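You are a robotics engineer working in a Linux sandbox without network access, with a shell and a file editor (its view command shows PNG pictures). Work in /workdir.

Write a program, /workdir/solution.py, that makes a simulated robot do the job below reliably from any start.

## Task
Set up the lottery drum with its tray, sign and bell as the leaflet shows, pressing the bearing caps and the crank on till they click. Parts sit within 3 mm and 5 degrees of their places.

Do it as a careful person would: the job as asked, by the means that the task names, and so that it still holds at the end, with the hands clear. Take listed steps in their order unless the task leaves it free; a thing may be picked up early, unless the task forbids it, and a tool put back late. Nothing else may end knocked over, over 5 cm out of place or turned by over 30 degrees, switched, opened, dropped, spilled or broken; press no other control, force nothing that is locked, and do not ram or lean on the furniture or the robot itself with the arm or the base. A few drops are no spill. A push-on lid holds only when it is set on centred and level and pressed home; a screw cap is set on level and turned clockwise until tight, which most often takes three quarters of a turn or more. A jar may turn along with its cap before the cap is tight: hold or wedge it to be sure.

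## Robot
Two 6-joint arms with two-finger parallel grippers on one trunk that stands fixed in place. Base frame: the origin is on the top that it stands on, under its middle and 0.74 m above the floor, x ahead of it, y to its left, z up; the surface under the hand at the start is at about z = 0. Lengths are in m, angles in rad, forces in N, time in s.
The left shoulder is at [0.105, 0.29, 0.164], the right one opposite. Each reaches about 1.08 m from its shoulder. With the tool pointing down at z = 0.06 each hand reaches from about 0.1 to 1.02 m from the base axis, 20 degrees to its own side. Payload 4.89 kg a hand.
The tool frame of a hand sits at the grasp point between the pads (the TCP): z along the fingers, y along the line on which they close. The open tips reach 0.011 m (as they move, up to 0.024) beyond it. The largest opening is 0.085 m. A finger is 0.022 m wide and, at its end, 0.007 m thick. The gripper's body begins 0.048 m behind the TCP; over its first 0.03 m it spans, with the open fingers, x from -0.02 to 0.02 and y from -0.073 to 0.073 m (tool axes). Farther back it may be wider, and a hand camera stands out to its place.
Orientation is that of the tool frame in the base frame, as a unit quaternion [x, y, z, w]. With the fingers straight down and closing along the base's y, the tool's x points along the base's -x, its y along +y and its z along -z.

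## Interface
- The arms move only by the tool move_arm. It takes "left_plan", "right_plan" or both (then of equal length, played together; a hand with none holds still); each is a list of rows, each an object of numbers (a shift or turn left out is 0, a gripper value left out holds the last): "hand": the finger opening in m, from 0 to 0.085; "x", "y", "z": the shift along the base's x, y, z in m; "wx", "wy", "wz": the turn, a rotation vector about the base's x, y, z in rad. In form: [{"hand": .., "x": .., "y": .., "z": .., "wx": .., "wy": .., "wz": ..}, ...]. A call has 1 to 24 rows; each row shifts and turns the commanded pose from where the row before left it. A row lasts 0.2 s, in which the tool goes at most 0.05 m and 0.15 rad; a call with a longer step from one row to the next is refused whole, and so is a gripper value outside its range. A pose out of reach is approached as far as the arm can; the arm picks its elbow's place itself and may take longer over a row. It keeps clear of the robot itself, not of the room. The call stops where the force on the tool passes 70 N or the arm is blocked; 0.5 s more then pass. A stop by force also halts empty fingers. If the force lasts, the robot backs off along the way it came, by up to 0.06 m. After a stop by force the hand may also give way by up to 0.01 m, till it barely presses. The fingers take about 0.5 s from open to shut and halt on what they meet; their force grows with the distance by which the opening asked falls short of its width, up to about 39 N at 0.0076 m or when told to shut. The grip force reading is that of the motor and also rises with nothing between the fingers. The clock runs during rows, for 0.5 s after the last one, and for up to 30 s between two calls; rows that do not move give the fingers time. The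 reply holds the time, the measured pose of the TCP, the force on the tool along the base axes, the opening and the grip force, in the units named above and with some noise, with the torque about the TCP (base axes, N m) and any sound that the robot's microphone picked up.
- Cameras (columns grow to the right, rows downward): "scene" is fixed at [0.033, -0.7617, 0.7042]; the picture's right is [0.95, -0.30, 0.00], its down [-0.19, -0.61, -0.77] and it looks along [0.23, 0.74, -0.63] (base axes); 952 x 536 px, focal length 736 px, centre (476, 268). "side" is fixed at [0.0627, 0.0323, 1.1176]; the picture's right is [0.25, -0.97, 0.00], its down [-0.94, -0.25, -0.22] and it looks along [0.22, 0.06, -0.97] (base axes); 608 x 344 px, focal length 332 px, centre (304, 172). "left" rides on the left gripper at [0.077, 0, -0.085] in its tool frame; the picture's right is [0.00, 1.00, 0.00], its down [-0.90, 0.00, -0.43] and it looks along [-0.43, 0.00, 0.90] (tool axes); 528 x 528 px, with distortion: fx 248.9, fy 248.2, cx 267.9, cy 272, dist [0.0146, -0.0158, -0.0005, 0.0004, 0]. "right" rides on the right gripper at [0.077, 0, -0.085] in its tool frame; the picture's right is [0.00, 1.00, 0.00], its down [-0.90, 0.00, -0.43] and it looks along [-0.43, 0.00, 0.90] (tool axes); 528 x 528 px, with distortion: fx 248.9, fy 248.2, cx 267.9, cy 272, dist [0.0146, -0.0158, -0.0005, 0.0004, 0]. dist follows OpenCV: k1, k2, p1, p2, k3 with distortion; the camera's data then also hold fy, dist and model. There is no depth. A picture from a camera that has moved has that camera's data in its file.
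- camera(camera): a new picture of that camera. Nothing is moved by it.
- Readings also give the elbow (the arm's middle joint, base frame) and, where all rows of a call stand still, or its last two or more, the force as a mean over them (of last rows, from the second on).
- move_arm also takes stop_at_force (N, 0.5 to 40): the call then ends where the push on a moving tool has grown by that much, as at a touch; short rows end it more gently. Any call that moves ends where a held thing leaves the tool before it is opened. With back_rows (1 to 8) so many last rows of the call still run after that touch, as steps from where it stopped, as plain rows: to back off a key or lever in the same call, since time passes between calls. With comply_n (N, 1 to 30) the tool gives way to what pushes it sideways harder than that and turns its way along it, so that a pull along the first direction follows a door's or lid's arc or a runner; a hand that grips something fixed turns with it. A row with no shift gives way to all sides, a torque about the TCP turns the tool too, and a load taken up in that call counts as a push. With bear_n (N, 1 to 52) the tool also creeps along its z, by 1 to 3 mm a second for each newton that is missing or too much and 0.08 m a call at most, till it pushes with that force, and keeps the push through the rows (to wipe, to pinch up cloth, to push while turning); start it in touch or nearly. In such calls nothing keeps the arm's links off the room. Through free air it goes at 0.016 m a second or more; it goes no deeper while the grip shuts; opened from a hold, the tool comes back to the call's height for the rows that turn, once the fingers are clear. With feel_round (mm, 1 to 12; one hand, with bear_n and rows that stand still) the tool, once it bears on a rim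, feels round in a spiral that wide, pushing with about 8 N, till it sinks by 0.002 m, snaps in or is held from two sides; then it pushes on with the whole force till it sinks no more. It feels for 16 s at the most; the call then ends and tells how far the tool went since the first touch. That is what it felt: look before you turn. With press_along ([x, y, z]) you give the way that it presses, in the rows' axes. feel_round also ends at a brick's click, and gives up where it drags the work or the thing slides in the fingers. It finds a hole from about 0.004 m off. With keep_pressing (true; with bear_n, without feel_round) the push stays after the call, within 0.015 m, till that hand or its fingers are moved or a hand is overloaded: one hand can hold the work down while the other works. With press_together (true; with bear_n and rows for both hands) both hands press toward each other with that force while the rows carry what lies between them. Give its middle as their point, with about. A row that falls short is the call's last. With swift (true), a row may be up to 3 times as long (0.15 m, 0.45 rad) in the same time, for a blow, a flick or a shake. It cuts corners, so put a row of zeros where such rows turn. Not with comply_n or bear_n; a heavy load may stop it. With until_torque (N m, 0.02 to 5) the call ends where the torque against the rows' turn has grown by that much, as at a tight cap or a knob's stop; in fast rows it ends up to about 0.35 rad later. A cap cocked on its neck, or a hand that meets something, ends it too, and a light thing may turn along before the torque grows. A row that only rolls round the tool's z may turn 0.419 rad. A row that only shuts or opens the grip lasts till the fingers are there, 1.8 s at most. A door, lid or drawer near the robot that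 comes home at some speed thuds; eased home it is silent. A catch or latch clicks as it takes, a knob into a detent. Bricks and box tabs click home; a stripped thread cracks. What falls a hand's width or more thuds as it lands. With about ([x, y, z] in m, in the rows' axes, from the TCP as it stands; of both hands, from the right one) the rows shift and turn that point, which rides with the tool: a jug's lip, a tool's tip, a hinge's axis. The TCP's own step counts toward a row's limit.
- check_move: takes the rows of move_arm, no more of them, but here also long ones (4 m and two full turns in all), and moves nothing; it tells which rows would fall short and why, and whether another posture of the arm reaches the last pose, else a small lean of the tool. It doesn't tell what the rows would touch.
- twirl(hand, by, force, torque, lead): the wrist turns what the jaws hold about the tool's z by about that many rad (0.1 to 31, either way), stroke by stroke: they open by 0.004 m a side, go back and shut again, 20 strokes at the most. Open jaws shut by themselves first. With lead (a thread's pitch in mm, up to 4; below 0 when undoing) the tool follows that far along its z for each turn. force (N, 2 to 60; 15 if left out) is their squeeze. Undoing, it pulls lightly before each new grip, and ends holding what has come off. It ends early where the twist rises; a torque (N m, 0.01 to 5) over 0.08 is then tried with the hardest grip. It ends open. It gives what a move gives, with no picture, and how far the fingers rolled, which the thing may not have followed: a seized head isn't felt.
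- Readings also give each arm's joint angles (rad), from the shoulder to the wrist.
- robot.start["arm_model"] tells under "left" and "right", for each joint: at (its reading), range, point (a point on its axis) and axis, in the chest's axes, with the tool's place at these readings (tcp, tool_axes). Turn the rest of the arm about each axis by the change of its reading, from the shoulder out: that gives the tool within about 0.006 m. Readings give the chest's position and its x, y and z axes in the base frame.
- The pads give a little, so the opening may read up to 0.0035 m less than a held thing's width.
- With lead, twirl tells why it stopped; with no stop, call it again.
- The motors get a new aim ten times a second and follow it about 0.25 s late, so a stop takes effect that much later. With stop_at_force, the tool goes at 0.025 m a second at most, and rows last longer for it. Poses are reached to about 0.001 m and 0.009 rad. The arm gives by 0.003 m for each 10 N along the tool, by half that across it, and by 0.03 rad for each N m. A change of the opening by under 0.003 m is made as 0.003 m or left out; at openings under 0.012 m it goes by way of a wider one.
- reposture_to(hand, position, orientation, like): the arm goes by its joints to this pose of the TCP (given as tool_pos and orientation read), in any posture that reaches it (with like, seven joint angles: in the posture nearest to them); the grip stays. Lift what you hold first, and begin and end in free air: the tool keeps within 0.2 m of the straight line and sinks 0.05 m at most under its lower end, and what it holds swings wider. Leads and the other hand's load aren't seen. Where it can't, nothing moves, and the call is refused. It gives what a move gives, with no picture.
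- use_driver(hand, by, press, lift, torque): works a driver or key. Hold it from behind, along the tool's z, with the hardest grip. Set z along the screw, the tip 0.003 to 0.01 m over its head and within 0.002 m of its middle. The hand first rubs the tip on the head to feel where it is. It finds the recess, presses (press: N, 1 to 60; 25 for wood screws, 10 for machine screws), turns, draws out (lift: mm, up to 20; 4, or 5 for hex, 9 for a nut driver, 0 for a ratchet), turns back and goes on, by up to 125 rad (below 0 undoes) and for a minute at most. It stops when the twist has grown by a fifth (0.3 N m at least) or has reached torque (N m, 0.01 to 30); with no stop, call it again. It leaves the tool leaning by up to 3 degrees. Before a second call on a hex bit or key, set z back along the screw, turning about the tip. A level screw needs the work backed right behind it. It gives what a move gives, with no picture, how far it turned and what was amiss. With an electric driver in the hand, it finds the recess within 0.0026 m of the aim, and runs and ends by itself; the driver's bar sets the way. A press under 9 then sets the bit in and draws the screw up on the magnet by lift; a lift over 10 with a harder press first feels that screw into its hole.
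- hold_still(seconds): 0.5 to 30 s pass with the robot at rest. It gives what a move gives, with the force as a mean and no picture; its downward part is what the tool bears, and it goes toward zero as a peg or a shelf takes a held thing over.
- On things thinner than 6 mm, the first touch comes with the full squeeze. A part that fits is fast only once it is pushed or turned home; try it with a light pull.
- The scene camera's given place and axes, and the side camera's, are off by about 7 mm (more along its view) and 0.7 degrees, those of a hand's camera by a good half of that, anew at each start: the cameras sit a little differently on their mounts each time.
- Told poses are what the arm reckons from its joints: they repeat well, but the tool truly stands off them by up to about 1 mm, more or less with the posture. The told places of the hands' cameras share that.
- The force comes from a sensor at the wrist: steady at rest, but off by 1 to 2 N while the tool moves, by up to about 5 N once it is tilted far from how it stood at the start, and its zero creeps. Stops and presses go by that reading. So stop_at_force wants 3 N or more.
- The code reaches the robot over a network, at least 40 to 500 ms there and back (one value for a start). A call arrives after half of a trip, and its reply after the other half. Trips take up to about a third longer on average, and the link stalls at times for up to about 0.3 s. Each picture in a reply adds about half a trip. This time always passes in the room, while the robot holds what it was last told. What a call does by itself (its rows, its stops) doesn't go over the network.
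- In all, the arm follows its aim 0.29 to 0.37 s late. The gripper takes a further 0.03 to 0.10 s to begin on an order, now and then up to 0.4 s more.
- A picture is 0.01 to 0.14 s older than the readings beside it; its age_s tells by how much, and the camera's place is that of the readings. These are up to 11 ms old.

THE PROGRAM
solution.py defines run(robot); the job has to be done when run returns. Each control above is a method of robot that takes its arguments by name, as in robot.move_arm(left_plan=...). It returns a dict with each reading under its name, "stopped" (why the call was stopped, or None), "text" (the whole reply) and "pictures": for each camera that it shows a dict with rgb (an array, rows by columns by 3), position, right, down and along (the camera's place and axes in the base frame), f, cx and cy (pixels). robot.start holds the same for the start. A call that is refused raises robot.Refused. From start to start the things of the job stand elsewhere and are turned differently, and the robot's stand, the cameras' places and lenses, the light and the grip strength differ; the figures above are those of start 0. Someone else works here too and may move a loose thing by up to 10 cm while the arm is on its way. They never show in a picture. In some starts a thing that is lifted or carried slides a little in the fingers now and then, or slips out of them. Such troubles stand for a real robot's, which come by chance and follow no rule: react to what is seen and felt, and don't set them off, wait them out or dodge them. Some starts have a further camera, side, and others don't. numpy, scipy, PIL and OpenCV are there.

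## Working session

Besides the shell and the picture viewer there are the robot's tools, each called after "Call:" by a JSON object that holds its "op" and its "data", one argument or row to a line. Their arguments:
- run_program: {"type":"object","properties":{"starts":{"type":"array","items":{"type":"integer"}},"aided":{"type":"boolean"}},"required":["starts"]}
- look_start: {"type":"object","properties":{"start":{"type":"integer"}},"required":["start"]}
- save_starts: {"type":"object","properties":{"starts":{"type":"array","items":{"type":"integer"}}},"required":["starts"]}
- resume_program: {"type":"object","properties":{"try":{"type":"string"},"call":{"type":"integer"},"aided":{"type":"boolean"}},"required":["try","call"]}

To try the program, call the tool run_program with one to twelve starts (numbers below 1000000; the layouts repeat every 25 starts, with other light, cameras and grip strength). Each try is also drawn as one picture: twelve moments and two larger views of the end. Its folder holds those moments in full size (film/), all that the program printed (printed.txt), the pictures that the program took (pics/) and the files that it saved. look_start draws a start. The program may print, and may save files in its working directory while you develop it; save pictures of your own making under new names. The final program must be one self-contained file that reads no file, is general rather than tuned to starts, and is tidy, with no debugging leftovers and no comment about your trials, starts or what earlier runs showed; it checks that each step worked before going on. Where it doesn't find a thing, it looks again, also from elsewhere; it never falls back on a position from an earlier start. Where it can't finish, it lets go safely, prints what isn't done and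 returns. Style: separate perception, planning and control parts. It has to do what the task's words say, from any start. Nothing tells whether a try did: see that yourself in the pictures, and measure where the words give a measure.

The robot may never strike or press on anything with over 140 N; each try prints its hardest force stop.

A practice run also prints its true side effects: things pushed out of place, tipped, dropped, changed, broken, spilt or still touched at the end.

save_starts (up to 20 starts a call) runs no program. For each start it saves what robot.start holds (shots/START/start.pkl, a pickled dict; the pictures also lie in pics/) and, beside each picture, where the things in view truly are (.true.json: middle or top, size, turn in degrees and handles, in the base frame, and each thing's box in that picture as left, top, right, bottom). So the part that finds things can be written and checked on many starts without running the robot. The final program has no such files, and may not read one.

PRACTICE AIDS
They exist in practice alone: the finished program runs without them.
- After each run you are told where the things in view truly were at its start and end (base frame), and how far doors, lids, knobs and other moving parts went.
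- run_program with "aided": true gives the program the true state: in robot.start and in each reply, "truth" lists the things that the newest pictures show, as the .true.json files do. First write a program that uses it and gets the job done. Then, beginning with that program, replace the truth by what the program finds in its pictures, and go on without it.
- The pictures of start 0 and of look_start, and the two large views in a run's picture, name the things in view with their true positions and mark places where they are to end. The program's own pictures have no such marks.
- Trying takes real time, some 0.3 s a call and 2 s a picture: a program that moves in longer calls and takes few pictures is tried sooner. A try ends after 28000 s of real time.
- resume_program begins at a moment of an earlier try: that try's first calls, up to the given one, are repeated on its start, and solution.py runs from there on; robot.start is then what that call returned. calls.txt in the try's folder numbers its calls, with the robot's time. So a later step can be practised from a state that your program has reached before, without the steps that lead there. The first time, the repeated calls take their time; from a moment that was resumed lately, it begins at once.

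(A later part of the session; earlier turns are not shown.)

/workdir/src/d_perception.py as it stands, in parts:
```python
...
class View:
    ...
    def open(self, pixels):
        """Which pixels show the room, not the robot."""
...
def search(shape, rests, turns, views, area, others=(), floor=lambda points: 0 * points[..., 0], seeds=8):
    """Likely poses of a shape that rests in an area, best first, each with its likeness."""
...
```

Call:
{"op": "run_program", "data": {
  "starts": [50,51,52,53,57,59],
  "aided": true
}}

```text
start 50: the program ran to its end; ended at 1566 s after 993 calls; force stops 0; side effects: none; picture: runs/020_start50/film.png
truly, at the start (base frame, m): lottery drum base middle [0.409, 0.011, 0.016], turned -82.0 degrees; drum post middle [0.43, 0.295, 0.074], turned 29.0 degrees; drum post middle [0.456, 0.247, 0.074], turned 29.0 degrees; lottery drum middle [0.452, -0.213, 0.069], turned 92.0 degrees; ball tray middle [0.188, -0.053, 0.01], turned 2.0 degrees; hand bell middle [0.348, -0.351, 0.048], turned -112.0 degrees; prize sign middle [0.403, 0.343, 0.06], turned 29.0 degrees; bearing cap middle [0.179, 0.058, 0.011], turned -93.0 degrees; bearing cap middle [0.268, 0.34, 0.011], turned -128.0 degrees; drum crank middle [0.312, -0.241, 0.011], turned -150.0 degrees; lottery drum leaflet middle [0.641, 0.052, 0.133], turned -84.0 degrees; post rack middle [0.43, 0.295, 0.012], turned -61.0 degrees
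truly, at the end (base frame, m): lottery drum base middle [0.407, 0.011, 0.016], turned -82.0 degrees; drum post middle [0.447, -0.023, 0.072], turned 8.0 degrees; drum post middle [0.436, 0.055, 0.072], turned 8.0 degrees; lottery drum middle [0.443, 0.007, 0.117], turned -172.0 degrees; ball tray middle [0.334, 0.001, 0.027], turned -82.0 degrees; hand bell middle [0.326, 0.086, 0.07], turned -93.0 degrees; prize sign middle [0.437, 0.104, 0.058], turned -82.0 degrees; bearing cap middle [0.436, 0.055, 0.139], turned 8.0 degrees; bearing cap middle [0.447, -0.023, 0.139], turned -172.0 degrees; drum crank middle [0.453, -0.063, 0.094], turned 9.0 degrees
-0.5 [-2.7 -0.4] F [-0.2  0.6  0.4]
 898 1416s    peck [-1.6  0. ] -> -0.8 [-1.3 -0.6] F [0.  0.1 0.6]
 903 1424s    peck [-0.  0.] -> -0.6 [-0.1 -0.1] F [-0.2 -0.1 -0.3]
 908 1433s    peck [1.6 0. ] -> -0.7 [1.7 0.3] F [-0.5  0.5  0.5]
 913 1441s    peck [3.2 0. ] -> -1.3 [ 3.3 -0.3] F [-0.7  0.2  0.2]
 918 1450s    peck [4.8 0. ] -> -0.9 [5.1 0.8] F [-0.8  0.1  0.1]
 923 1459s    peck [-0.  -4.8] -> -0.9 [-0.1 -2.2] F [1.2 2.6 0.6]
 928 1467s    peck [-0.  -3.2] -> -1.0 [-0.4 -2.1] F [-0.   1.3 -0. ]
 933 1476s    peck [-0.  -1.6] -> -1.4 [-0.1 -1.9] F [-0.2  0.1  0.1]
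 938 1485s    peck [-0.  0.] -> -1.4 [-0.9 -0.9] F [-0.4 -0.1  0.1]
 943 1494s    peck [-0.   1.6] -> -1.6 [-0.4  1.1] F [0.2 0.3 0.1]
 948 1503s    peck [-0.   3.2] -> -1.4 [0.  2.6] F [ 0.3  0.1 -0.5]
 953 1511s    peck [-0.   4.8] -> -1.3 [0.5 3.1] F [ 0.1 -0.3 -0.4]
 963 1525s     peck [-0.  0.] -> -1.3 [-0.5 -0.9] F [-0.1 -0.3  0.3]
 966 1528s   shows bell 0.45 1.0
 966 1528s   truth bell [-85.  -69.6  70. ] yaw -11.5 tilt 0 [0.022, 0.118]
 970 1532s   looked at [0.33 0.09 0.07] from [0.33 0.08 0.28]
 974 1536s   looked at [0.33 0.09 0.07] from [ 0.25 -0.04  0.25]
 974 1536s   shows bell 0.66 1.0
 974 1536s   truth bell [-85.  -69.6  70. ] yaw -11.5 tilt 0 [0.022, 0.118]
 974 1536s == checkpoint before last look cpu 71 pics 84
 980 1545s   looked at [0.41 0.01 0.02] from [0.41 0.1  0.27]
 984 1552s   looked at [0.41 0.01 0.02] from [ 0.36 -0.08  0.24]
 984 1552s   measured base [ 0.5 -0.2  0.   0.   0.  -0. ] [0.89 0.4 ]
 984 1552s   truth base [ 0.6 -0.4 16. ] yaw -0.5 tilt 0 [0.0, 0.031]
 984 1552s   shows tray 0.92 1.0
 984 1552s   truth tray [ -0.3 -74.1  27. ] yaw -0.5 tilt 0 [0.017, 0.037]
 984 1552s   shows sign 0.63 1.0
 984 1552s   truth sign [-86.9  43.   58. ] yaw -0.5 tilt 3 [0.008, 0.108]
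 984 1552s   shows bell 0.54 1.0
 984 1552s   truth bell [-85.5 -69.4  70. ] yaw -11.5 tilt 0 [0.022, 0.118]
 984 1552s turn_drum 0.000 0.349 0.061
 987 1554s     looked at [0.44 0.01 0.12] from [0.45 0.01 0.35]
 990 1557s     looked at [0.44 0.01 0.12] from [0.59 0.01 0.32]
 990 1557s     measured base [-0.1 -0.4  0.   0.   0.  -0. ] [0.83 0.46]
 990 1557s     truth base [ 0.7 -0.1 16. ] yaw -0.5 tilt 0 [0.0, 0.031]
 990 1557s     roll score 0.68 0.5s
 990 1557s    drum roll -0.7
 990 1557s    truth drum [ 10.   34.9 117. ] yaw -90.5 tilt 90 [0.038, 0.196]
 990 1557s    truth crank [80.7 34.5 94. ] yaw 90.5 tilt 90 [0.06, 0.128]
The lottery drum is set up.
 993 1566s END cpu 74 pics 88

start 51: the program ran to its end; ended at 2010 s after 1035 calls; force stops 0; side effects: none; picture: runs/020_start51/film.png
truly, at the start (base frame, m): lottery drum base middle [0.339, -0.017, 0.016], turned 87.0 degrees; drum post middle [0.207, 0.212, 0.074], turned 9.0 degrees; drum post middle [0.216, 0.157, 0.074], turned 9.0 degrees; lottery drum middle [0.42, -0.246, 0.069], turned 89.0 degrees; ball tray middle [0.131, -0.025, 0.01], turned -73.0 degrees; hand bell middle [0.482, -0.374, 0.048], turned -161.0 degrees; prize sign middle [0.198, 0.266, 0.06], turned 9.0 degrees; bearing cap middle [0.126, 0.185, 0.011], turned 83.0 degrees; bearing cap middle [0.465, 0.347, 0.011], turned -43.0 degrees; drum crank middle [0.28, -0.254, 0.011], turned -163.0 degrees; lottery drum leaflet middle [0.59, 0.031, 0.133], turned -79.0 degrees; post rack middle [0.207, 0.212, 0.012], turned -81.0 degrees
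truly, at the end (base frame, m): lottery drum base middle [0.339, -0.017, 0.016], turned 87.0 degrees; drum post middle [0.306, 0.024, 0.072], turned -3.0 degrees; drum post middle [0.302, -0.055, 0.072], turned -3.0 degrees; lottery drum middle [0.304, -0.006, 0.117], turned -5.0 degrees; ball tray middle [0.412, -0.021, 0.027], turned -93.0 degrees; hand bell middle [0.405, -0.105, 0.07], turned -156.0 degrees; prize sign middle [0.297, -0.103, 0.058], turned 87.0 degrees; bearing cap middle [0.306, 0.024, 0.139], turned -3.0 degrees; bearing cap middle [0.301, -0.055, 0.139], turned -3.0 degrees; drum crank middle [0.307, 0.065, 0.094], turned 178.0 degrees
 looked at [ 0.4  -0.11  0.07] from [ 0.44 -0.17  0.28]
 981 1922s   shows bell 0.61 1.0
 981 1922s   truth bell [-84.3 -69.7  70. ] yaw 116.6 tilt 0 [0.022, 0.118]
 981 1922s == checkpoint before last look cpu 70 pics 84
 985 1930s   looked at [ 0.34 -0.02  0.02] from [0.38 0.06 0.27]
 989 1937s   looked at [ 0.34 -0.02  0.02] from [ 0.39 -0.11  0.24]
 989 1937s   measured base [ 0.1 -0.2 -0.   0.   0.  -0.1] [0.87 0.41]
 989 1937s   truth base [ 0.5  0.5 16. ] yaw -0.3 tilt 0 [0.0, 0.031]
 989 1937s   shows tray 0.96 1.0
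 989 1937s   truth tray [ -0.  -72.6  27. ] yaw 179.7 tilt 0 [0.017, 0.037]
 989 1937s   shows sign 0.83 0.37
 989 1937s   truth sign [-87.3  38.4  58. ] yaw -0.3 tilt 3 [0.008, 0.108]
 989 1937s   shows bell 0.66 1.0
 989 1937s   truth bell [-84.3 -69.6  70. ] yaw 116.7 tilt 0 [0.022, 0.118]
 989 1937s turn_drum 0.000 0.349 0.061
 992 1941s     looked at [ 0.3  -0.01  0.12] from [ 0.3  -0.01  0.35]
 995 1944s     looked at [ 0.3  -0.01  0.12] from [ 0.17 -0.08  0.31]
 995 1944s     measured base [ 0.2 -0.4  0.  -0.  -0.   0.1] [0.91 0.46]
 995 1944s     truth base [ 0.4  0.8 16. ] yaw -0.4 tilt 0 [0.0, 0.031]
 995 1944s     roll score 0.77 0.4s
 995 1944s    drum roll -8.5
 995 1944s    truth drum [  9.8  36.3 117. ] yaw -90.4 tilt 90 [0.038, 0.196]
 995 1944s    truth crank [81.  33.6 94. ] yaw -90.4 tilt 90 [0.059, 0.129]
 995 1944s    stroke ('left', 8) 0.0s
1012 1974s     looked at [ 0.3  -0.01  0.12] from [ 0.23 -0.01  0.34]
1015 1977s     looked at [ 0.3  -0.01  0.12] from [ 0.39 -0.01  0.36]
1015 1977s     measured base [ 0.6  0.8  0.  -0.   0.  -0.3] [0.9  0.49]
1015 1977s     truth base [-0.2 -0.  16. ] yaw -0.1 tilt 0 [0.0, 0.031]
1015 1977s     roll score 0.76 0.8s
1015 1977s    drum roll -8.2
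1015 1977s    truth drum [  8.   35.5 117. ] yaw -90.1 tilt 90 [0.038, 0.196]
1015 1977s    truth crank [79.2 33.1 94. ] yaw -90.1 tilt 90 [0.059, 0.129]
1015 1977s    stroke ('left', 8) 0.0s
1030 2002s     looked at [ 0.3  -0.01  0.12] from [ 0.23 -0.01  0.34]
1033 2005s     looked at [ 0.3  -0.01  0.12] from [ 0.39 -0.01  0.36]
1033 2005s     measured base [ 0.  0.  0. -0.  0.  0.] [0.89 0.49]
1033 2005s     truth base [-0.3 -0.1 16. ] yaw -0.1 tilt 0 [0.0, 0.031]
1033 2005s     roll score 0.74 0.8s
1033 2005s    drum roll -0.3
1033 2005s    truth drum [  8.9  35.5 117. ] yaw -92.1 tilt 90 [0.047, 0.187]
1033 2005s    truth crank [80.  36.1 94. ] yaw 90.9 tilt 90 [0.06, 0.128]
The lottery drum is set up.
1035 2010s END cpu 76 pics 96

start 52: the program ran to its end; ended at 3853 s after 1874 calls; force stops 0; side effects: none; picture: runs/020_start52/film.png
truly, at the start (base frame, m): lottery drum base middle [0.305, 0.073, 0.016], turned -91.0 degrees; drum post middle [0.402, 0.34, 0.074], turned 2.0 degrees; drum post middle [0.404, 0.285, 0.074], turned 2.0 degrees; lottery drum middle [0.458, -0.193, 0.069], turned 109.0 degrees; ball tray middle [0.066, 0.222, 0.01], turned -83.0 degrees; hand bell middle [0.112, -0.193, 0.048], turned 151.0 degrees; prize sign middle [0.4, 0.395, 0.06], turned 2.0 degrees; bearing cap middle [0.194, 0.342, 0.011], turned -29.0 degrees; bearing cap middle [0.299, 0.456, 0.011], turned -152.0 degrees; drum crank middle [0.224, -0.183, 0.011], turned 161.0 degrees; lottery drum leaflet middle [0.623, 0.064, 0.133], turned -80.0 degrees; post rack middle [0.402, 0.34, 0.012], turned -88.0 degrees
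truly, at the end (base frame, m): lottery drum base middle [0.305, 0.074, 0.016], turned -90.0 degrees; drum post middle [0.339, 0.034, 0.072], turned -1.0 degrees; drum post middle [0.34, 0.112, 0.072], turned -1.0 degrees; lottery drum middle [0.34, 0.064, 0.117], turned 179.0 degrees; ball tray middle [0.23, 0.074, 0.027], turned -91.0 degrees; hand bell middle [0.007, -0.129, 0.015], turned 51.0 degrees; prize sign middle [0.345, 0.161, 0.058], turned -91.0 degrees; bearing cap middle [0.339, 0.034, 0.139], turned 179.0 degrees; drum crank middle [0.337, -0.007, 0.094], turned 179.0 degrees
     search bell 2 0.37[ 0.56 -0.    0.03] -0deg
1824 3728s    closer 0.37 [ 0.56 -0.    0.03] -0deg
1828 3735s    looked at [0.45 0.37 0.02] from [0.45 0.37 0.36]
1828 3735s    search bell 7 0.24[0.25 0.21 0.05] 78deg 0.21[0.26 0.21 0.05] 8deg
1832 3750s    looked at [0.32 0.04 0.02] from [ 0.06 -0.11  0.39]
1832 3750s    search bell 8 0.24[0.36 0.02 0.02] -20deg 0.21[0.36 0.02 0.02] 36deg 0.21[0.36 0.02 0.02] 66deg 0.26[0.34 0.14 0.05] 40deg
1836 3769s    looked at [0.32 0.29 0.02] from [0.32 0.22 0.36]
1836 3769s    search bell 9 0.49[0.34 0.11 0.02] 54deg 0.34[0.35 0.11 0.02] -158deg 0.18[0.33 0.13 0.05] 77deg 0.17[0.24 0.18 0.05] 30deg
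1836 3769s  _closer bell [0.34 0.11 0.02] 54deg
1841 3784s     looked at [0.34 0.11 0.07] from [0.24 0.28 0.18]
1845 3789s     looked at [0.34 0.11 0.07] from [0.24 0.28 0.18]
1845 3789s     search bell 2 0.23[0.26 0.15 0.02] -1deg 0.23[0.26 0.15 0.02] -141deg 0.15[0.26 0.15 0.02] 74deg 0.13[0.19 0.16 0.05] 76deg
1845 3789s    closer 0.35 [0.34 0.12 0.02] 73deg
1848 3796s    looked at [ 0.41 -0.2   0.02] from [ 0.44 -0.13  0.36]
1848 3796s    search bell 12 0.20[0.38 0.02 0.02] 78deg 0.20[0.38 0.02 0.02] 33deg 0.22[ 0.32 -0.37  0.03] 27deg 0.20[ 0.35 -0.36  0.03] -1deg
1851 3801s    looked at [ 0.58 -0.25  0.02] from [ 0.64 -0.21  0.36]
1851 3801s    search bell 13 0.36[ 0.36 -0.39  0.03] 2deg 0.19[ 0.49 -0.42  0.03] -8deg 0.19[ 0.44 -0.34  0.03] 14deg 0.12[ 0.46 -0.39  0.03] 34deg
1851 3801s  _closer bell [ 0.36 -0.39  0.03] 2deg
1855 3809s     looked at [ 0.36 -0.44  0.02] from [ 0.44 -0.43  0.25]
1859 3818s     looked at [ 0.36 -0.44  0.02] from [ 0.32 -0.37  0.25]
1859 3818s     search bell 2 0.20[ 0.41 -0.38  0.  ] 67deg 0.19[ 0.41 -0.38  0.  ] 40deg 0.17[ 0.41 -0.4   0.  ] 2deg 0.23[ 0.41 -0.37  0.03] -4deg
1859 3818s    closer 0.24 [ 0.37 -0.39  0.03] -5deg
1864 3829s    looked at [0.13 0.12 0.02] from [0.12 0.12 0.36]
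1864 3829s    search bell 16 0.15[0.26 0.17 0.02] 74deg 0.19[0.23 0.17 0.05] 26deg 0.12[0.26 0.17 0.02] 36deg 0.11[0.27 0.16 0.02] -6deg
1869 3841s    looked at [0.14 0.4  0.02] from [0.25 0.34 0.38]
1869 3841s    search bell 17
1872 3847s    looked at [ 0.18 -0.2   0.02] from [ 0.18 -0.2   0.36]
1872 3847s    search bell 18 0.33[ 0.03 -0.14  0.  ] 64deg 0.33[ 0.03 -0.14  0.  ] 19deg 0.19[ 0.41 -0.38  0.  ] 27deg 0.16[0.37 0.03 0.02] 40deg
1872 3847s  ! find: the bell is not to be found
bell: the bell is not to be found.
Stopped: gave up on the bell.
Not done: bell.
1874 3853s END cpu 720 pics 309

start 53: the program ran to its end; ended at 1260 s after 551 calls; force stops 0; side effects: none; picture: runs/020_start53/film.png
truly, at the start (base frame, m): lottery drum base middle [0.241, -0.046, 0.016], turned 176.0 degrees; drum post middle [0.262, 0.197, 0.074], turned 24.0 degrees; drum post middle [0.285, 0.147, 0.074], turned 24.0 degrees; lottery drum middle [0.36, -0.255, 0.069], turned 96.0 degrees; ball tray middle [0.233, 0.409, 0.01], turned 75.0 degrees; hand bell middle [0.192, -0.357, 0.048], turned 100.0 degrees; prize sign middle [0.24, 0.248, 0.06], turned 24.0 degrees; bearing cap middle [0.139, 0.244, 0.011], turned 124.0 degrees; bearing cap middle [0.099, 0.135, 0.011], turned 29.0 degrees; drum crank middle [0.191, -0.238, 0.011], turned -178.0 degrees; lottery drum leaflet middle [0.563, 0.047, 0.133], turned -83.0 degrees; post rack middle [0.262, 0.197, 0.012], turned -66.0 degrees
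truly, at the end (base frame, m): lottery drum base middle [0.241, -0.046, 0.016], turned 176.0 degrees; drum post middle [0.262, 0.197, 0.074], turned 24.0 degrees; drum post middle [0.285, 0.148, 0.074], turned 24.0 degrees; lottery drum middle [0.36, -0.255, 0.069], turned 96.0 degrees; ball tray middle [0.233, 0.409, 0.01], turned 75.0 degrees; hand bell middle [0.196, -0.36, 0.048], turned 96.0 degrees; prize sign middle [0.24, 0.248, 0.06], turned 24.0 degrees; bearing cap middle [0.139, 0.244, 0.011], turned 124.0 degrees; bearing cap middle [0.099, 0.135, 0.011], turned 29.0 degrees; drum crank middle [0.191, -0.238, 0.011], turned -178.0 degrees
3] from [ 0.16 -0.14  0.22]
 504 1126s     search post 1 2 0.18[ 0.2  -0.03  0.03] 97deg 0.07[ 0.17 -0.04  0.03] 77deg 0.05[ 0.18 -0.01  0.03] 48deg 0.04[0.2  0.01 0.03] 14deg
 504 1126s    closer 0.18 [ 0.2  -0.03  0.03] 97deg
 507 1132s    looked at [0.28 0.15 0.02] from [0.21 0.15 0.37]
 507 1132s    search post 1 4 0.15[0.38 0.35 0.01] 168deg 0.12[ 0.21 -0.01  0.03] 44deg 0.09[ 0.21 -0.08  0.03] 169deg 0.08[ 0.18 -0.04  0.03] 104deg
 510 1141s    looked at [0.26 0.05 0.02] from [ 0.26 -0.03  0.37]
 510 1141s    search post 1 5 0.15[ 0.29 -0.1   0.03] 137deg 0.12[ 0.2  -0.03  0.03] 106deg 0.11[ 0.23 -0.08  0.03] 150deg 0.09[0.25 0.   0.03] 2deg
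 513 1152s    looked at [0.27 0.3  0.02] from [0.35 0.3  0.37]
 513 1152s    search post 1 6
 519 1168s    looked at [0.07 0.14 0.02] from [0.14 0.17 0.37]
 519 1168s    search post 1 7 0.13[ 0.22 -0.04  0.03] 59deg 0.12[ 0.24 -0.08  0.03] 166deg 0.10[ 0.23 -0.08  0.03] 137deg 0.08[0.23 0.   0.03] 16deg
 524 1178s    looked at [0.41 0.37 0.02] from [0.51 0.2  0.33]
 524 1178s    search post 1 8
 526 1185s     ! go_over: there is no free way for the right hand
 529 1191s    looked at [0.1  0.42 0.02] from [0.39 0.25 0.3 ]
 529 1191s    search post 1 9
 532 1200s    looked at [ 0.33 -0.2   0.02] from [ 0.27 -0.23  0.37]
 532 1200s    search post 1 10 0.20[ 0.15 -0.04  0.03] -13deg 0.13[ 0.25 -0.05  0.03] 78deg 0.11[ 0.19 -0.35  0.01] -2deg 0.11[ 0.12 -0.12  0.03] 77deg
 535 1207s    looked at [ 0.11 -0.18  0.02] from [ 0.04 -0.22  0.37]
 535 1207s    search post 1 11 0.14[0.14 0.01 0.03] 90deg 0.13[ 0.31 -0.14  0.03] -173deg 0.09[ 0.29 -0.12  0.03] 97deg 0.08[ 0.28 -0.12  0.03] 136deg
 538 1216s    looked at [ 0.5  -0.26  0.02] from [ 0.5  -0.25  0.37]
 538 1216s    search post 1 12 0.49[ 0.42 -0.45  0.01] -5deg 0.49[ 0.42 -0.45  0.01] -5deg 0.36[ 0.24 -0.5   0.01] 107deg 0.28[ 0.42 -0.54  0.01] 167deg
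 538 1216s  _closer post 1 [ 0.42 -0.45  0.01] -5deg
 542 1229s     looked at [ 0.42 -0.5   0.01] from [ 0.35 -0.46  0.26]
 549 1247s     looked at [ 0.42 -0.5   0.01] from [ 0.5  -0.39  0.25]
 549 1247s     search post 1 2 0.43[ 0.41 -0.48  0.01] 10deg 0.41[ 0.33 -0.64  0.01] 175deg 0.40[ 0.33 -0.56  0.01] -171deg 0.40[ 0.42 -0.55  0.01] 177deg
 549 1247s    closer 0.43 [ 0.41 -0.48  0.01] 10deg
 549 1247s  ! find: the post 1 is not to be found
post 1: the post 1 is not to be found.
Stopped: gave up on the post 1.
Not done: post 1, post 2, tray, drum, cap 1, cap 2, crank, sign, bell.
 551 1260s END cpu 376 pics 130

start 57: the program ran to its end; ended at 2865 s after 1436 calls; force stops 0; side effects: none; picture: runs/020_start57/film.png
truly, at the start (base frame, m): lottery drum base middle [0.282, 0.027, 0.016], turned -82.0 degrees; drum post middle [0.355, 0.308, 0.074], turned 16.0 degrees; drum post middle [0.37, 0.255, 0.074], turned 16.0 degrees; lottery drum middle [0.372, -0.179, 0.069], turned 107.0 degrees; ball tray middle [0.172, 0.24, 0.01], turned -153.0 degrees; hand bell middle [0.155, -0.244, 0.048], turned 30.0 degrees; prize sign middle [0.34, 0.361, 0.06], turned 16.0 degrees; bearing cap middle [0.09, 0.023, 0.011], turned -108.0 degrees; bearing cap middle [0.316, 0.484, 0.011], turned 102.0 degrees; drum crank middle [0.239, -0.15, 0.011], turned -171.0 degrees; post rack middle [0.355, 0.308, 0.012], turned -74.0 degrees; stand shelf middle [0.432, -0.472, 0.021], turned -82.0 degrees; lottery drum leaflet middle [0.557, 0.104, 0.133], turned -81.0 degrees; stand shelf middle [0.348, -0.485, 0.021], turned -82.0 degrees; shelf rest middle [0.348, -0.485, 0.007], turned -82.0 degrees; display stand leaflet middle [0.67,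 -0.69, 0.133], turned -82.0 degrees
truly, at the end (base frame, m): lottery drum base middle [0.282, 0.027, 0.016], turned -82.0 degrees; drum post middle [0.322, -0.006, 0.072], turned 8.0 degrees; drum post middle [0.311, 0.071, 0.072], turned 8.0 degrees; lottery drum middle [0.318, 0.024, 0.117], turned -172.0 degrees; ball tray middle [0.208, 0.017, 0.027], turned -82.0 degrees; hand bell middle [0.202, 0.103, 0.07], turned 62.0 degrees; prize sign middle [0.309, 0.12, 0.058], turned -82.0 degrees; bearing cap middle [0.311, 0.071, 0.139], turned 8.0 degrees; bearing cap middle [0.322, -0.006, 0.139], turned 8.0 degrees; drum crank middle [0.328, -0.047, 0.094], turned -173.0 degrees
-0. ] -> -0.0 [-3.5 -0.2] F [1.1 0.4 0. ]
1341 2700s    peck [-1.6 -0. ] -> -0.1 [-2.1 -0.1] F [ 0.5 -0.6  1. ]
1346 2709s    peck [ 0. -0.] -> 0.0 [0.2 0.3] F [ 0.5 -0.9  0.4]
1351 2719s    peck [ 1.6 -0. ] -> -0.1 [1.2 0.4] F [-0.1 -0.5 -0.3]
1356 2728s    peck [ 3.2 -0. ] -> 0.1 [2.9 0.6] F [-0.2 -1.   0. ]
1361 2738s    peck [ 4.8 -0. ] -> 0.4 [3.8 0.2] F [-0.  -0.1  0. ]
1366 2746s    peck [ 0.  -4.8] -> 6.4 [-0.4 -5.1] F [-0.3  0.1 -0.9]
1371 2755s    peck [ 0.  -3.2] -> 0.2 [ 0.  -2.4] F [0.7 0.4 1.2]
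1376 2764s    peck [ 0.  -1.6] -> 0.5 [ 0.5 -1.8] F [ 0.5 -0.9  0.7]
1381 2774s    peck [ 0. -0.] -> 0.5 [-0.3 -0.2] F [-0.1  0.5  1.3]
1386 2783s    peck [0.  1.6] -> 0.4 [0.3 0.7] F [ 0.7 -0.4  1.2]
1391 2792s    peck [0.  3.2] -> 0.2 [0.3 3.2] F [ 0.2 -0.9  0.8]
1396 2802s    peck [0.  4.8] -> -0.1 [-0.   3.1] F [ 0.5 -2.3  0.8]
1406 2818s     peck [ 0. -0.] -> 0.2 [-0.5 -0.4] F [ 0.  -0.5  0.8]
1409 2821s   shows bell 0.58 1.0
1409 2821s   truth bell [-86.3 -68.4  70. ] yaw 144.2 tilt 0 [0.022, 0.118]
1409 2821s == checkpoint before last look cpu 363 pics 167
1413 2828s   looked at [0.28 0.03 0.02] from [ 0.28 -0.06  0.27]
1418 2840s   looked at [0.28 0.03 0.02] from [0.28 0.11 0.27]
1418 2840s   measured base [-1.   0.4  0.  -0.  -0.   0. ] [0.82 0.37]
1418 2840s   truth base [ 0.8  0.2 16. ] yaw 0.2 tilt 0 [0.0, 0.031]
1418 2840s   shows tray 0.88 0.99
1418 2840s   truth tray [  0.6 -74.5  27. ] yaw 0.2 tilt 0 [0.017, 0.037]
1418 2840s   shows sign 0.83 1.0
1418 2840s   truth sign [-87.7  39.6  58. ] yaw 0.2 tilt 0 [0.008, 0.108]
1418 2840s   shows bell 0.47 1.0
1418 2840s   truth bell [-85.4 -68.7  70. ] yaw 144.2 tilt 0 [0.022, 0.118]
1424 2850s   looked at [0.2  0.1  0.07] from [0.2  0.09 0.28]
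1428 2855s   looked at [0.2  0.1  0.07] from [ 0.13 -0.03  0.25]
1428 2855s   shows bell 0.49 1.0
1428 2855s   truth bell [-85.4 -68.7  70. ] yaw 144.2 tilt 0 [0.022, 0.118]
1428 2855s turn_drum 0.000 0.349 0.061
1431 2858s     looked at [0.32 0.02 0.12] from [0.31 0.02 0.35]
1434 2860s     looked at [0.32 0.02 0.12] from [0.16 0.02 0.32]
1434 2860s     measured base [-1.1  0.6  0.  -0.   0.  -0. ] [0.86 0.52]
1434 2860s     truth base [ 1.8 -0.4 16. ] yaw 0.2 tilt 0 [0.0, 0.031]
1434 2860s     roll score 0.64 0.4s
1434 2860s    drum roll -1.0
1434 2860s    truth drum [  9.7  34.9 117. ] yaw -89.8 tilt 90 [0.038, 0.196]
1434 2860s    truth crank [81.4 35.1 94. ] yaw -90.8 tilt 90 [0.06, 0.128]
The lottery drum is set up.
1436 2864s END cpu 367 pics 173

start 59: the program ran to its end; ended at 1935 s after 1049 calls; force stops 0; side effects: none; picture: runs/020_start59/film.png
truly, at the start (base frame, m): lottery drum base middle [0.203, -0.063, 0.016], turned 73.0 degrees; drum post middle [0.471, 0.065, 0.074], turned -13.0 degrees; drum post middle [0.459, 0.012, 0.074], turned -13.0 degrees; lottery drum middle [0.391, -0.348, 0.069], turned 56.0 degrees; ball tray middle [0.304, 0.354, 0.01], turned 175.0 degrees; hand bell middle [0.155, -0.349, 0.048], turned -175.0 degrees; prize sign middle [0.483, 0.119, 0.06], turned -13.0 degrees; bearing cap middle [0.274, 0.124, 0.011], turned 138.0 degrees; bearing cap middle [0.245, 0.254, 0.011], turned -97.0 degrees; drum crank middle [0.212, -0.274, 0.011], turned -172.0 degrees; lottery drum leaflet middle [0.619, -0.105, 0.133], turned -96.0 degrees; post rack middle [0.471, 0.065, 0.012], turned -103.0 degrees; stand shelf middle [0.364, -0.613, 0.021], turned -96.0 degrees
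truly, at the end (base frame, m): lottery drum base middle [0.202, -0.062, 0.016], turned 73.0 degrees; drum post middle [0.181, -0.015, 0.072], turned -17.0 degrees; drum post middle [0.157, -0.089, 0.072], turned -17.0 degrees; lottery drum middle [0.172, -0.043, 0.117], turned 167.0 degrees; ball tray middle [0.273, -0.085, 0.027], turned -107.0 degrees; hand bell middle [0.242, -0.163, 0.07], turned -164.0 degrees; prize sign middle [0.138, -0.134, 0.058], turned 73.0 degrees; bearing cap middle [0.181, -0.015, 0.139], turned 163.0 degrees; bearing cap middle [0.157, -0.089, 0.139], turned 163.0 degrees; drum crank middle [0.193, 0.025, 0.094], turned -23.0 degrees
 ] -> -0.2 [ 4.  -0.4] F [-1.5 -1.6  1.5]
 963 1785s    peck [-0.  -4.8] -> 0.2 [ 0.2 -4.1] F [-0.3 -0.7  1.6]
 968 1795s    peck [-0.  -3.2] -> -0.3 [ 0.2 -2.8] F [-0.6 -0.2  0.9]
 973 1804s    peck [-0.  -1.6] -> 0.1 [-0.7 -1.7] F [-0.6 -0.8  2. ]
 978 1814s    peck [-0. -0.] -> -0.2 [ 0.5 -0.4] F [-0.3 -0.7  2.4]
 983 1823s    peck [-0.   1.6] -> -0.2 [0.  1.2] F [-0.8 -1.1  2. ]
 988 1833s    peck [-0.   3.2] -> -0.4 [0.3 2.5] F [-0.4 -1.8  1.4]
 993 1842s    peck [-0.   4.8] -> 0.0 [-1.1  3.9] F [-0.2 -0.7  2. ]
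1001 1856s     peck [-0. -0.] -> -0.5 [-0.2  0.8] F [ 0.1 -1.1  1.8]
1004 1859s   shows bell 0.56 1.0
1004 1859s   truth bell [-84.5 -67.5  70. ] yaw 123.3 tilt 0 [0.022, 0.118]
1004 1859s == checkpoint before last look cpu 96 pics 96
1010 1868s   looked at [ 0.2  -0.06  0.02] from [ 0.16 -0.14  0.28]
1014 1876s   looked at [ 0.2  -0.06  0.02] from [ 0.3  -0.    0.25]
1014 1876s   measured base [-0.3 -0.2 -0.   0.  -0.  -0.1] [0.84 0.41]
1014 1876s   truth base [ 0.3  1.  16. ] yaw 0.4 tilt 0 [0.0, 0.031]
1014 1876s   shows tray 0.83 1.0
1014 1876s   truth tray [ -0.4 -73.6  27. ] yaw -179.6 tilt 0 [0.017, 0.037]
1014 1876s   shows sign 0.76 1.0
1014 1876s   truth sign [-87.5  40.5  58. ] yaw 0.4 tilt 0 [0.008, 0.108]
1014 1876s   shows bell 0.51 1.0
1014 1876s   truth bell [-84.1 -67.4  70. ] yaw 123.4 tilt 0 [0.022, 0.118]
1014 1876s turn_drum 0.000 0.349 0.061
1019 1882s     looked at [ 0.17 -0.04  0.12] from [ 0.17 -0.04  0.35]
1024 1889s     looked at [ 0.17 -0.04  0.12] from [ 0.05 -0.1   0.35]
1024 1889s     measured base [ 0.2  0.2 -0.   0.  -0.   0.1] [0.91 0.46]
1024 1889s     truth base [ 0.1  0.8 16. ] yaw 0.3 tilt 0 [0.0, 0.031]
1024 1889s     roll score 0.77 0.4s
1024 1889s    drum roll -8.6
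1024 1889s    truth drum [  9.3  35.1 117. ] yaw -90.7 tilt 90 [0.038, 0.196]
1024 1889s    truth crank [80.4 32.2 94. ] yaw -90.7 tilt 90 [0.059, 0.129]
1024 1889s    stroke ('left', 9) 0.0s
1044 1922s     looked at [ 0.17 -0.04  0.12] from [ 0.11 -0.    0.35]
1047 1927s     looked at [ 0.17 -0.04  0.12] from [ 0.17 -0.12  0.35]
1047 1927s     measured base [-0.1  0.3  0.  -0.  -0.  -0. ] [0.88 0.43]
1047 1927s     truth base [ 0.2  0.5 16. ] yaw 0.3 tilt 0 [0.0, 0.031]
1047 1927s     roll score 0.73 1.0s
1047 1927s    drum roll 0.0
1047 1927s    truth drum [  9.4  34.8 117. ] yaw 94.3 tilt 90 [0.048, 0.186]
1047 1927s    truth crank [80.6 35.1 94. ] yaw -95.7 tilt 90 [0.06, 0.128]
The lottery drum is set up.
1049 1935s END cpu 101 pics 104
```

```bash
cd /workdir; head -90 runs/020_start53/printed.txt | cut -c1-220
```

```text
   9    9s   looked at [ 0.33 -0.2   0.02] from [ 0.26 -0.2   0.44]
  15   21s   looked at [0.27 0.3  0.02] from [0.2  0.3  0.44]
  15   21s find base
  15   21s    search base 7 0.77[ 0.24 -0.04 -0.  ] 176deg 0.24[ 0.26 -0.03 -0.  ] 85deg 0.23[ 0.24 -0.04 -0.  ] -2deg 0.20[ 0.26 -0.06 -0.  ] -93deg
  26   40s   mount right [ 0.5 -1.8 -2.5 -0.1 -0.4 -0.2]
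  39   64s   mount left [ 2.1 -0.4 -2.3 -0.2 -0.  -0. ]
  39   64s find rack
  39   64s    search rack 13 0.77[ 0.26  0.2  -0.  ] 24deg 0.77[ 0.26  0.2  -0.  ] 24deg 0.29[ 0.27  0.2  -0.  ] 180deg 0.22[ 0.33 -0.28  0.  ] 24deg
  39   64s find drum
  39   64s    search drum 13 0.76[ 0.36 -0.25  0.07] -84deg 0.76[ 0.36 -0.25  0.07] -84deg 0.37[ 0.36 -0.25  0.07] -70deg 0.22[ 0.35 -0.25  0.07] 121deg
  39   64s find bell
  39   64s    search bell 13 0.75[ 0.19 -0.36  0.  ] -164deg 0.75[ 0.19 -0.36  0.  ] -119deg
  39   64s find tray
  39   64s    search tray 13 0.86[ 0.23  0.41 -0.  ] 75deg 0.48[ 0.24  0.41 -0.  ] 58deg 0.40[ 0.24  0.41 -0.  ] 98deg 0.39[ 0.23  0.41 -0.  ] 11deg
  39   64s find crank
  39   64s    search crank 13 0.74[ 0.21 -0.21  0.01] -88deg 0.31[ 0.19 -0.19  0.01] -57deg 0.20[0.1  0.15 0.01] -57deg 0.16[0.11 0.16 0.01] -91deg
  39   64s find cap 1
  39   64s    search cap 1 13 0.81[0.14 0.24 0.  ] 124deg 0.81[0.14 0.24 0.  ] 124deg 0.79[0.1  0.14 0.  ] 29deg 0.79[0.1  0.14 0.  ] 29deg
  39   64s find cap 2
  39   64s    search cap 2 13 0.79[0.1  0.14 0.  ] 29deg 0.79[0.1  0.14 0.  ] 29deg 0.70[0.1  0.14 0.  ] 39deg 0.47[0.1  0.14 0.  ] 174deg
  39   64s == checkpoint before post 1 cpu 36 pics 11
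  42  102s pick post 1 right w12/23 slant 0 cost 0.69
  47  109s    measured post 1 [-0.2 -0.7 -0.  -0.  -0.   0.1] [0.88 1.  ]
  53  118s    between fingers 0.61
  55  122s seat right [ 0.28 -0.08  0.02] 86deg
  57  124s     > {} stopped: stopped in row 5 (right hand): the held thing left the tool; the commanded pose is now the measured one [-0.1 -0.5  0. ]
  57  124s   ! go_over: the hand lost its hold
  57  124s  ! seat: the hand lost its hold
post 1: the hand lost its hold.
The post 1 slipped out of the right hand.
  58  126s find post 1
  61  128s    looked at [0.28 0.15 0.02] from [0.22 0.11 0.37]
  61  128s    search post 1 1 0.38[ 0.33 -0.07  0.03] 164deg 0.17[ 0.21 -0.13  0.03] 146deg 0.16[ 0.24 -0.01  0.03] -13deg 0.15[ 0.3  -0.09  0.03] 137deg
  61  128s  _closer post 1 [ 0.33 -0.07  0.03] 164deg
  65  135s     looked at [ 0.34 -0.03  0.03] from [ 0.33 -0.03  0.26]
  69  141s     looked at [ 0.34 -0.03  0.03] from [ 0.2  -0.1   0.22]
  69  141s     search post 1 2 0.25[ 0.33 -0.11  0.03] 164deg 0.13[ 0.34 -0.02  0.03] -0deg 0.10[ 0.29 -0.01  0.03] 45deg 0.10[ 0.3  -0.05  0.03] 74deg
  69  141s    closer 0.25 [ 0.33 -0.11  0.03] 164deg
  72  146s    looked at [0.28 0.15 0.02] from [0.21 0.15 0.37]
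  72  146s    search post 1 4 0.20[ 0.32 -0.08  0.03] 164deg 0.18[0.35 0.35 0.01] 151deg 0.16[ 0.32 -0.12  0.03] 165deg 0.14[ 0.22 -0.13  0.03] 155deg
  75  157s    looked at [0.26 0.05 0.02] from [ 0.3  -0.02  0.37]
  75  157s    search post 1 5 0.27[ 0.32 -0.14  0.03] 164deg 0.23[ 0.33 -0.05  0.03] 7deg 0.12[ 0.31 -0.09  0.03] 139deg 0.10[0.22 0.06 0.03] 18deg
  81  171s    looked at [0.27 0.3  0.02] from [0.35 0.3  0.37]
  81  171s    search post 1 6 0.12[0.38 0.45 0.01] 147deg 0.12[0.36 0.39 0.01] 148deg 0.11[0.41 0.52 0.01] -8deg
  87  187s    looked at [0.07 0.14 0.02] from [0.14 0.17 0.37]
  87  187s    search post 1 7 0.19[0.24 0.05 0.03] -12deg 0.18[ 0.15 -0.05  0.03] -16deg 0.14[ 0.14 -0.05  0.03] 35deg 0.14[0.21 0.   0.03] 124deg
  92  199s    looked at [0.41 0.37 0.02] from [0.51 0.2  0.33]
  92  199s    search post 1 8
  94  204s     ! go_over: there is no free way for the right hand
  97  210s    looked at [0.1  0.42 0.02] from [0.39 0.25 0.3 ]
  97  210s    search post 1 9
 100  216s    looked at [ 0.33 -0.2   0.02] from [ 0.27 -0.23  0.37]
 100  216s    search post 1 10 0.28[ 0.32 -0.15  0.03] 164deg 0.25[ 0.33 -0.05  0.03] 7deg 0.13[ 0.13 -0.12  0.03] 103deg 0.13[0.23 0.02 0.03] 27deg
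 103  222s    looked at [ 0.11 -0.18  0.02] from [ 0.04 -0.22  0.37]
 103  222s    search post 1 11 0.28[ 0.32 -0.15  0.03] 164deg 0.25[ 0.33 -0.05  0.03] 7deg 0.13[ 0.21 -0.01  0.03] 136deg 0.11[ 0.3  -0.09  0.03] 137deg
 106  229s    looked at [ 0.5  -0.26  0.02] from [ 0.5  -0.25  0.37]
 106  229s    search post 1 12 0.49[ 0.41 -0.45  0.01] 8deg 0.49[ 0.42 -0.55  0.01] 178deg 0.42[ 0.33 -0.56  0.01] 176deg 0.38[ 0.25 -0.5   0.01] 107deg
 106  229s  _closer post 1 [ 0.41 -0.45  0.01] 8deg
 110  244s     looked at [ 0.42 -0.5   0.01] from [ 0.35 -0.46  0.26]
 117  262s     looked at [ 0.42 -0.5   0.01] from [ 0.5  -0.39  0.25]
 117  262s     search post 1 2 0.43[ 0.42 -0.59  0.01] 178deg 0.42[ 0.35 -0.64  0.01] -178deg 0.40[ 0.34 -0.56  0.01] -172deg 0.38[ 0.34 -0.56  0.01] -179deg
 117  262s    closer 0.43 [ 0.42 -0.59  0.01] 178deg
 117  262s  _closer post 1 [ 0.33 -0.56  0.01] 176deg
 123  278s     looked at [ 0.33 -0.51  0.01] from [ 0.41 -0.4   0.25]
 129  292s     looked at [ 0.33 -0.51  0.01] from [ 0.33 -0.51  0.26]
 129  292s     search post 1 2 0.45[ 0.24 -0.55  0.01] 5deg 0.43[ 0.25 -0.65  0.01] -177deg 0.42[ 0.41 -0.45  0.01] 11deg 0.42[ 0.34 -0.57  0.01] 12deg
 129  292s    closer 0.45 [ 0.24 -0.55  0.01] 5deg
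 129  292s  _closer post 1 [ 0.25 -0.5   0.01] 107deg
 133  303s     looked at [ 0.29 -0.49  0.01] from [ 0.29 -0.49  0.26]
 137  312s     looked at [ 0.29 -0.49  0.01] from [ 0.42 -0.43  0.25]
 137  312s     search post 1 2 0.49[ 0.25 -0.55  0.01] 1deg 0.44[ 0.24 -0.65  0.01] 175deg 0.40[ 0.24 -0.47  0.01] 1deg 0.40[ 0.34 -0.56  0.01] 4deg
 137  312s    closer 0.49 [ 0.25 -0.55  0.01] 1deg
 137  312s  ! find: the post 1 is not to be found
post 1: the post 1 is not to be found.
 137  312s find post 1
 142  325s    looked at [0.28 0.15 0.02] from [0.35 0.11 0.37]
 142  325s    search post 1 1 0.36[0.34 0.05 0.03] 7deg 0.30[0.17 0.08 0.03] -16deg 0.20[0.28 0.04 0.03] 94deg 0.19[0.33 0.05 0.03] 28deg
 142  325s  _closer post 1 [0.34 0.05 0.03] 7deg
 146  332s     looked at [0.35 0.   0.03] from [ 0.35 -0.01  0.26]
 150  338s     looked at [0.35 0.   0.03] from [ 0.35 -0.15  0.22]
 150  338s     search post 1 2 0.17[ 0.18 -0.01  0.03] 123deg 0.15[ 0.19 -0.14  0.03] 121deg 0.14[0.17 0.01 0.03] 87deg 0.13[ 0.2  -0.12  0.03] 83deg
 150  338s    closer 0.20 [0.34 0.04 0.03] 7deg
 155  350s    looked at [0.28 0.15 0.02] from [0.29 0.14 0.37]
 155  350s    search post 1 4 0.13[ 0.32 -0.03  0.03] -172deg 0.10[ 0.28 -0.02  0.03] 87deg 0.07[0.27 0.02 0.03] 47deg 0.05[ 0.28 -0.02  0.03] 105deg
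 159  360s    looked at [0.26 0.05 0.02] from [ 0.27 -0.03  0.37]
 159  360s    search post 1 5 0.16[ 0.2  -0.03  0.03] 138deg 0.15[ 0.24 -0.12  0.03] 74deg 0.12[ 0.27 -0.12  0.03] 63deg 0.09[ 0.18 -0.01  0.03] 107deg
 162  369s    looked at [0.27 0.3  0.02] from [0.34 0.34 0.37]
 162  369s    search post 1 6
 167  381s    looked at [0.07 0.14 0.02] from [0.14 0.17 0.37]
 167  381s    search post 1 7 0.18[0.14 0.   0.03] 121deg 0.18[0.14 0.01 0.03] 89deg 0.14[0.2  0.04 0.03] 3deg 0.11[ 0.17 -0.03  0.03] 164deg
```

```bash
cd /workdir && for s in 50 51 52 57 59; do echo "=== $s"; grep -v "^ *[0-9]* *[0-9]*s" runs/020_start$s/printed.txt; done; cat > tmp/scan.py <<'E'
import re,sys,glob
for f in sorted(glob.glob(sys.argv[1]+'/printed.txt')):
    print(f); out=None
    for l in open(f):
        m=re.search(r's pick (post \d|cap \d|\w+) (.*)',l)
        if m:
            if out: print(out)
            out='%-7s%-6s'%(m[1],m[2].split()[1].split('/')[0]+m[2][0])
        m=re.search(r'( +)peck \[(.*?)\] -> (\S+)',l)
        if m: out+=(' %5s'%m[3] if len(m[1])==4 else ' |%s'%m[3])
    print(out)
E
python tmp/scan.py 'runs/020_*'
```

```text
=== 50
The lottery drum is set up.
=== 51
The lottery drum is set up.
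=== 52
cap 2: the fingers did not shut on it.
cap 2: the fingers did not shut on it.
cap 2: no hand can take it to its place.
cap 2: no hand can take it to its place.
cap 2: no hand can take it to its place.
cap 2: the cap 2 had been moved.
cap 2: no hand can take it to its place.
crank: there is no free way for the left hand.
bell: the hand lost its hold.
The bell slipped out of the right hand.
bell: the bell is not to be found.
bell: the bell is not to be found.
bell: the bell is not to be found.
bell: no hand can take it to its place.
bell: the bell is not to be found.
bell: the bell is not to be found.
bell: the bell is not to be found.
Stopped: gave up on the bell.
Not done: bell.
=== 57
tray: there is no free way for the right hand.
cap 2: the cap 2 had been moved.
cap 2: the cap 2 is not where it was.
cap 2: the cap 2 is not where it was.
The lottery drum is set up.
=== 59
The lottery drum is set up.
runs/020_start50/printed.txt
post 1 w12l    15.9  -0.1  -0.2  -0.3   0.1  12.9  -0.2  15.4  -0.3   0.2   0.1  -0.2  15.6  15.7 |-0.1
post 2 w12l   |0.2
tray   w50r     4.4   4.6   4.4  -0.5   4.3   4.5   4.4   4.4   4.5   4.4   4.0   4.4   4.4   4.3 |-0.6
drum   w54r    24.0   0.3  -0.2  23.9  24.2   1.0   0.9   0.6   0.1  -0.1   0.7   0.8 |0.1
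cap 1  w37l    10.0   9.9   1.1   9.6  10.0  10.1   9.8   9.9   1.2   9.9   1.0  10.0   9.9   9.9 |1.0
cap 2  w37l    10.2  10.3   9.9   8.8  10.6  10.6  10.0  10.2  10.1  10.4  10.3   9.8   1.4  10.3 |10.3 |10.0 |10.2 |10.0 |10.4 |8.0 |1.4
crank  w22r  
sign   w6l      0.1  12.0  -0.0   0.1  12.4  13.7  13.9  13.7  14.1   0.1   0.0  -0.3  14.1  13.8 |-0.2
bell   w16r    -0.4  -0.5  -0.8  -0.6  -0.7  -1.3  -0.9  -0.9  -1.0  -1.4  -1.4  -1.6  -1.4  -1.3 |-1.3
runs/020_start51/printed.txt
post 1 w12r    16.2   0.4   0.3   0.3   0.3  13.6  13.2  16.2   0.5   0.8   0.6   0.4   0.4  15.9 |0.2
post 2 w12r   |-1.6
tray   w70r     4.6   4.9   4.9   4.6  -0.3   4.3   4.9   4.7   4.7  -0.0  -0.3   4.7   4.4   4.5 |-0.5
drum   w54r    20.6   0.6   0.5  24.4  24.6  25.7   1.3   1.1   0.4  -0.1   0.1   0.6 |0.4
cap 1  w37l    10.3  10.2   1.4  10.0  10.4  10.2  10.1  10.0   9.9   8.7   1.4   1.3   9.0  10.2 |10.2 |10.1 |10.0 |1.3
cap 2  w37r    10.1  10.0  10.2  10.3   1.4   1.3  10.1  10.1  10.1  10.2  10.2  10.2   9.9  10.0 |1.4
crank  w22l  
sign   w6r     13.5  11.6  -0.1  -0.3  11.0  -0.1  13.6  13.7  13.9  -0.3  -0.3  -0.2  -0.2  13.8 |-0.2
bell   w16r     0.8   0.5   0.5   0.1   0.2   0.2   0.3   0.8   0.6   0.6   0.7   0.4  -0.1  -0.1 |-0.3
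runs/020_start52/printed.txt
post 1 w12l    -0.1   0.1  -0.1   0.2  16.0  12.8  16.0  13.5   0.3  13.2  13.2  12.8  13.6  14.9 |0.0
post 2 w12l   |-0.1
tray   w50r     4.8   5.2   5.1  -0.1   0.2   5.0   4.8   5.2   5.2   4.9   5.0   4.7   4.7   4.6 |0.3
drum   w54r    24.0  24.1   0.0   0.2   0.0  25.1   1.3   6.8   6.0   6.1   6.2   6.6 |6.1 |6.2 |5.9 |30.2 |30.5 |6.2
cap 1  w19r  
cap 1  w37r    10.3   8.2  10.1  10.1  10.0  10.0  10.2  10.2  10.1  10.0   9.8  10.1  10.3  10.1 |10.2 |10.0 |10.3 |9.2 |1.4
cap 2  w37l  
cap 2  w37r  
cap 2  w37r  
cap 2  w37l    11.5  11.3   2.4   2.7   2.7  11.5  11.6  11.4  11.7  11.2  11.2  11.3  11.5  11.0 |11.4 |2.5
crank  w22r  
sign   w6l      0.3   0.3   0.5   0.2   0.2  14.4  14.1  14.3  11.5  11.9   0.6  12.5  14.3  14.3 |0.4
bell   w16r  
runs/020_start53/printed.txt
post 1 w12r  
runs/020_start57/printed.txt
post 1 w12l    16.1  15.7   0.1   0.2   0.0   0.0   0.3  16.2  16.0  12.7   0.1   0.1  13.1  13.2 |0.1
post 2 w12l   |-0.1
tray   w50r  
tray   w50r     4.7  -0.3   0.0  -0.4  -0.5   4.5   4.5   4.8   4.5  -0.4  -0.4   4.4   4.6   4.4 |-0.4
drum   w54r    24.2  24.1   0.4   0.5  24.5   1.9   1.3   3.7   3.2  27.7   3.5   3.9 |3.0 |23.3 |3.0 |2.9
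cap 1  w37l     9.9  10.2   1.3   1.4  10.1   9.9  10.1  10.0  10.2   9.9   1.1   8.7   8.8  10.1 |1.2
cap 2  w37r  
cap 2  w19r  
cap 2  w37r  
cap 2  w37l     8.9   8.7   8.8   0.1   0.1   8.8   9.0   8.9   8.5   8.7   0.1   8.0  -0.1   8.8 |0.3
crank  w22r  
sign   w6l     13.8   0.3   0.0   0.1   0.2  12.3  14.2  14.2  11.8   0.1   0.1  12.3  19.5  19.2 |19.0 |19.4 |19.4 |18.7 |18.9 |30.7 |10.4 |10.7 |10.4 |9.9 |10.1 |10.5 |10.4 |10.4 |22.0 |20.7 |10.5
bell   w16r    -0.0  -0.0  -0.1   0.0  -0.1   0.1   0.4   6.4   0.2   0.5   0.5   0.4   0.2  -0.1 |0.2
runs/020_start59/printed.txt
post 1 w12l    16.0  -0.1  -0.0  -0.1  -0.0  15.7  15.8  15.9  13.3  -0.1   0.1   0.0  12.9  12.5 |0.1
post 2 w12l   |0.2
tray   w50l     4.5   4.5   0.0   3.9   5.1   4.9   5.0   4.8   4.8   5.1  -0.2  -0.3   4.7   4.7 |-0.1
drum   w54r    24.4   0.2   0.3  24.4  24.4   1.4   1.0   0.3   0.6   0.3   0.6   1.2 |0.4
cap 1  w37l    10.1  10.2   1.4   9.8  10.1  10.2  10.3   9.2   8.6   1.4   1.3   9.0   9.2  10.2 |1.5
cap 2  w37r    10.0  10.0   9.9   8.7  10.0   9.7   9.7   9.2   8.2   1.1   9.9   8.6   8.9   9.7 |1.1
crank  w22l  
crank  w22l  
sign   w6l      0.1  -0.1  -0.1  -0.3   0.2  11.5  13.8  14.1   0.0  -0.1   0.1  -0.2  -0.2  13.9 |-0.2
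bell   w16l     0.2   0.2   0.1   0.3   0.0  -0.2  -0.2   0.2  -0.3   0.1  -0.2  -0.2  -0.4   0.0 |-0.5
```

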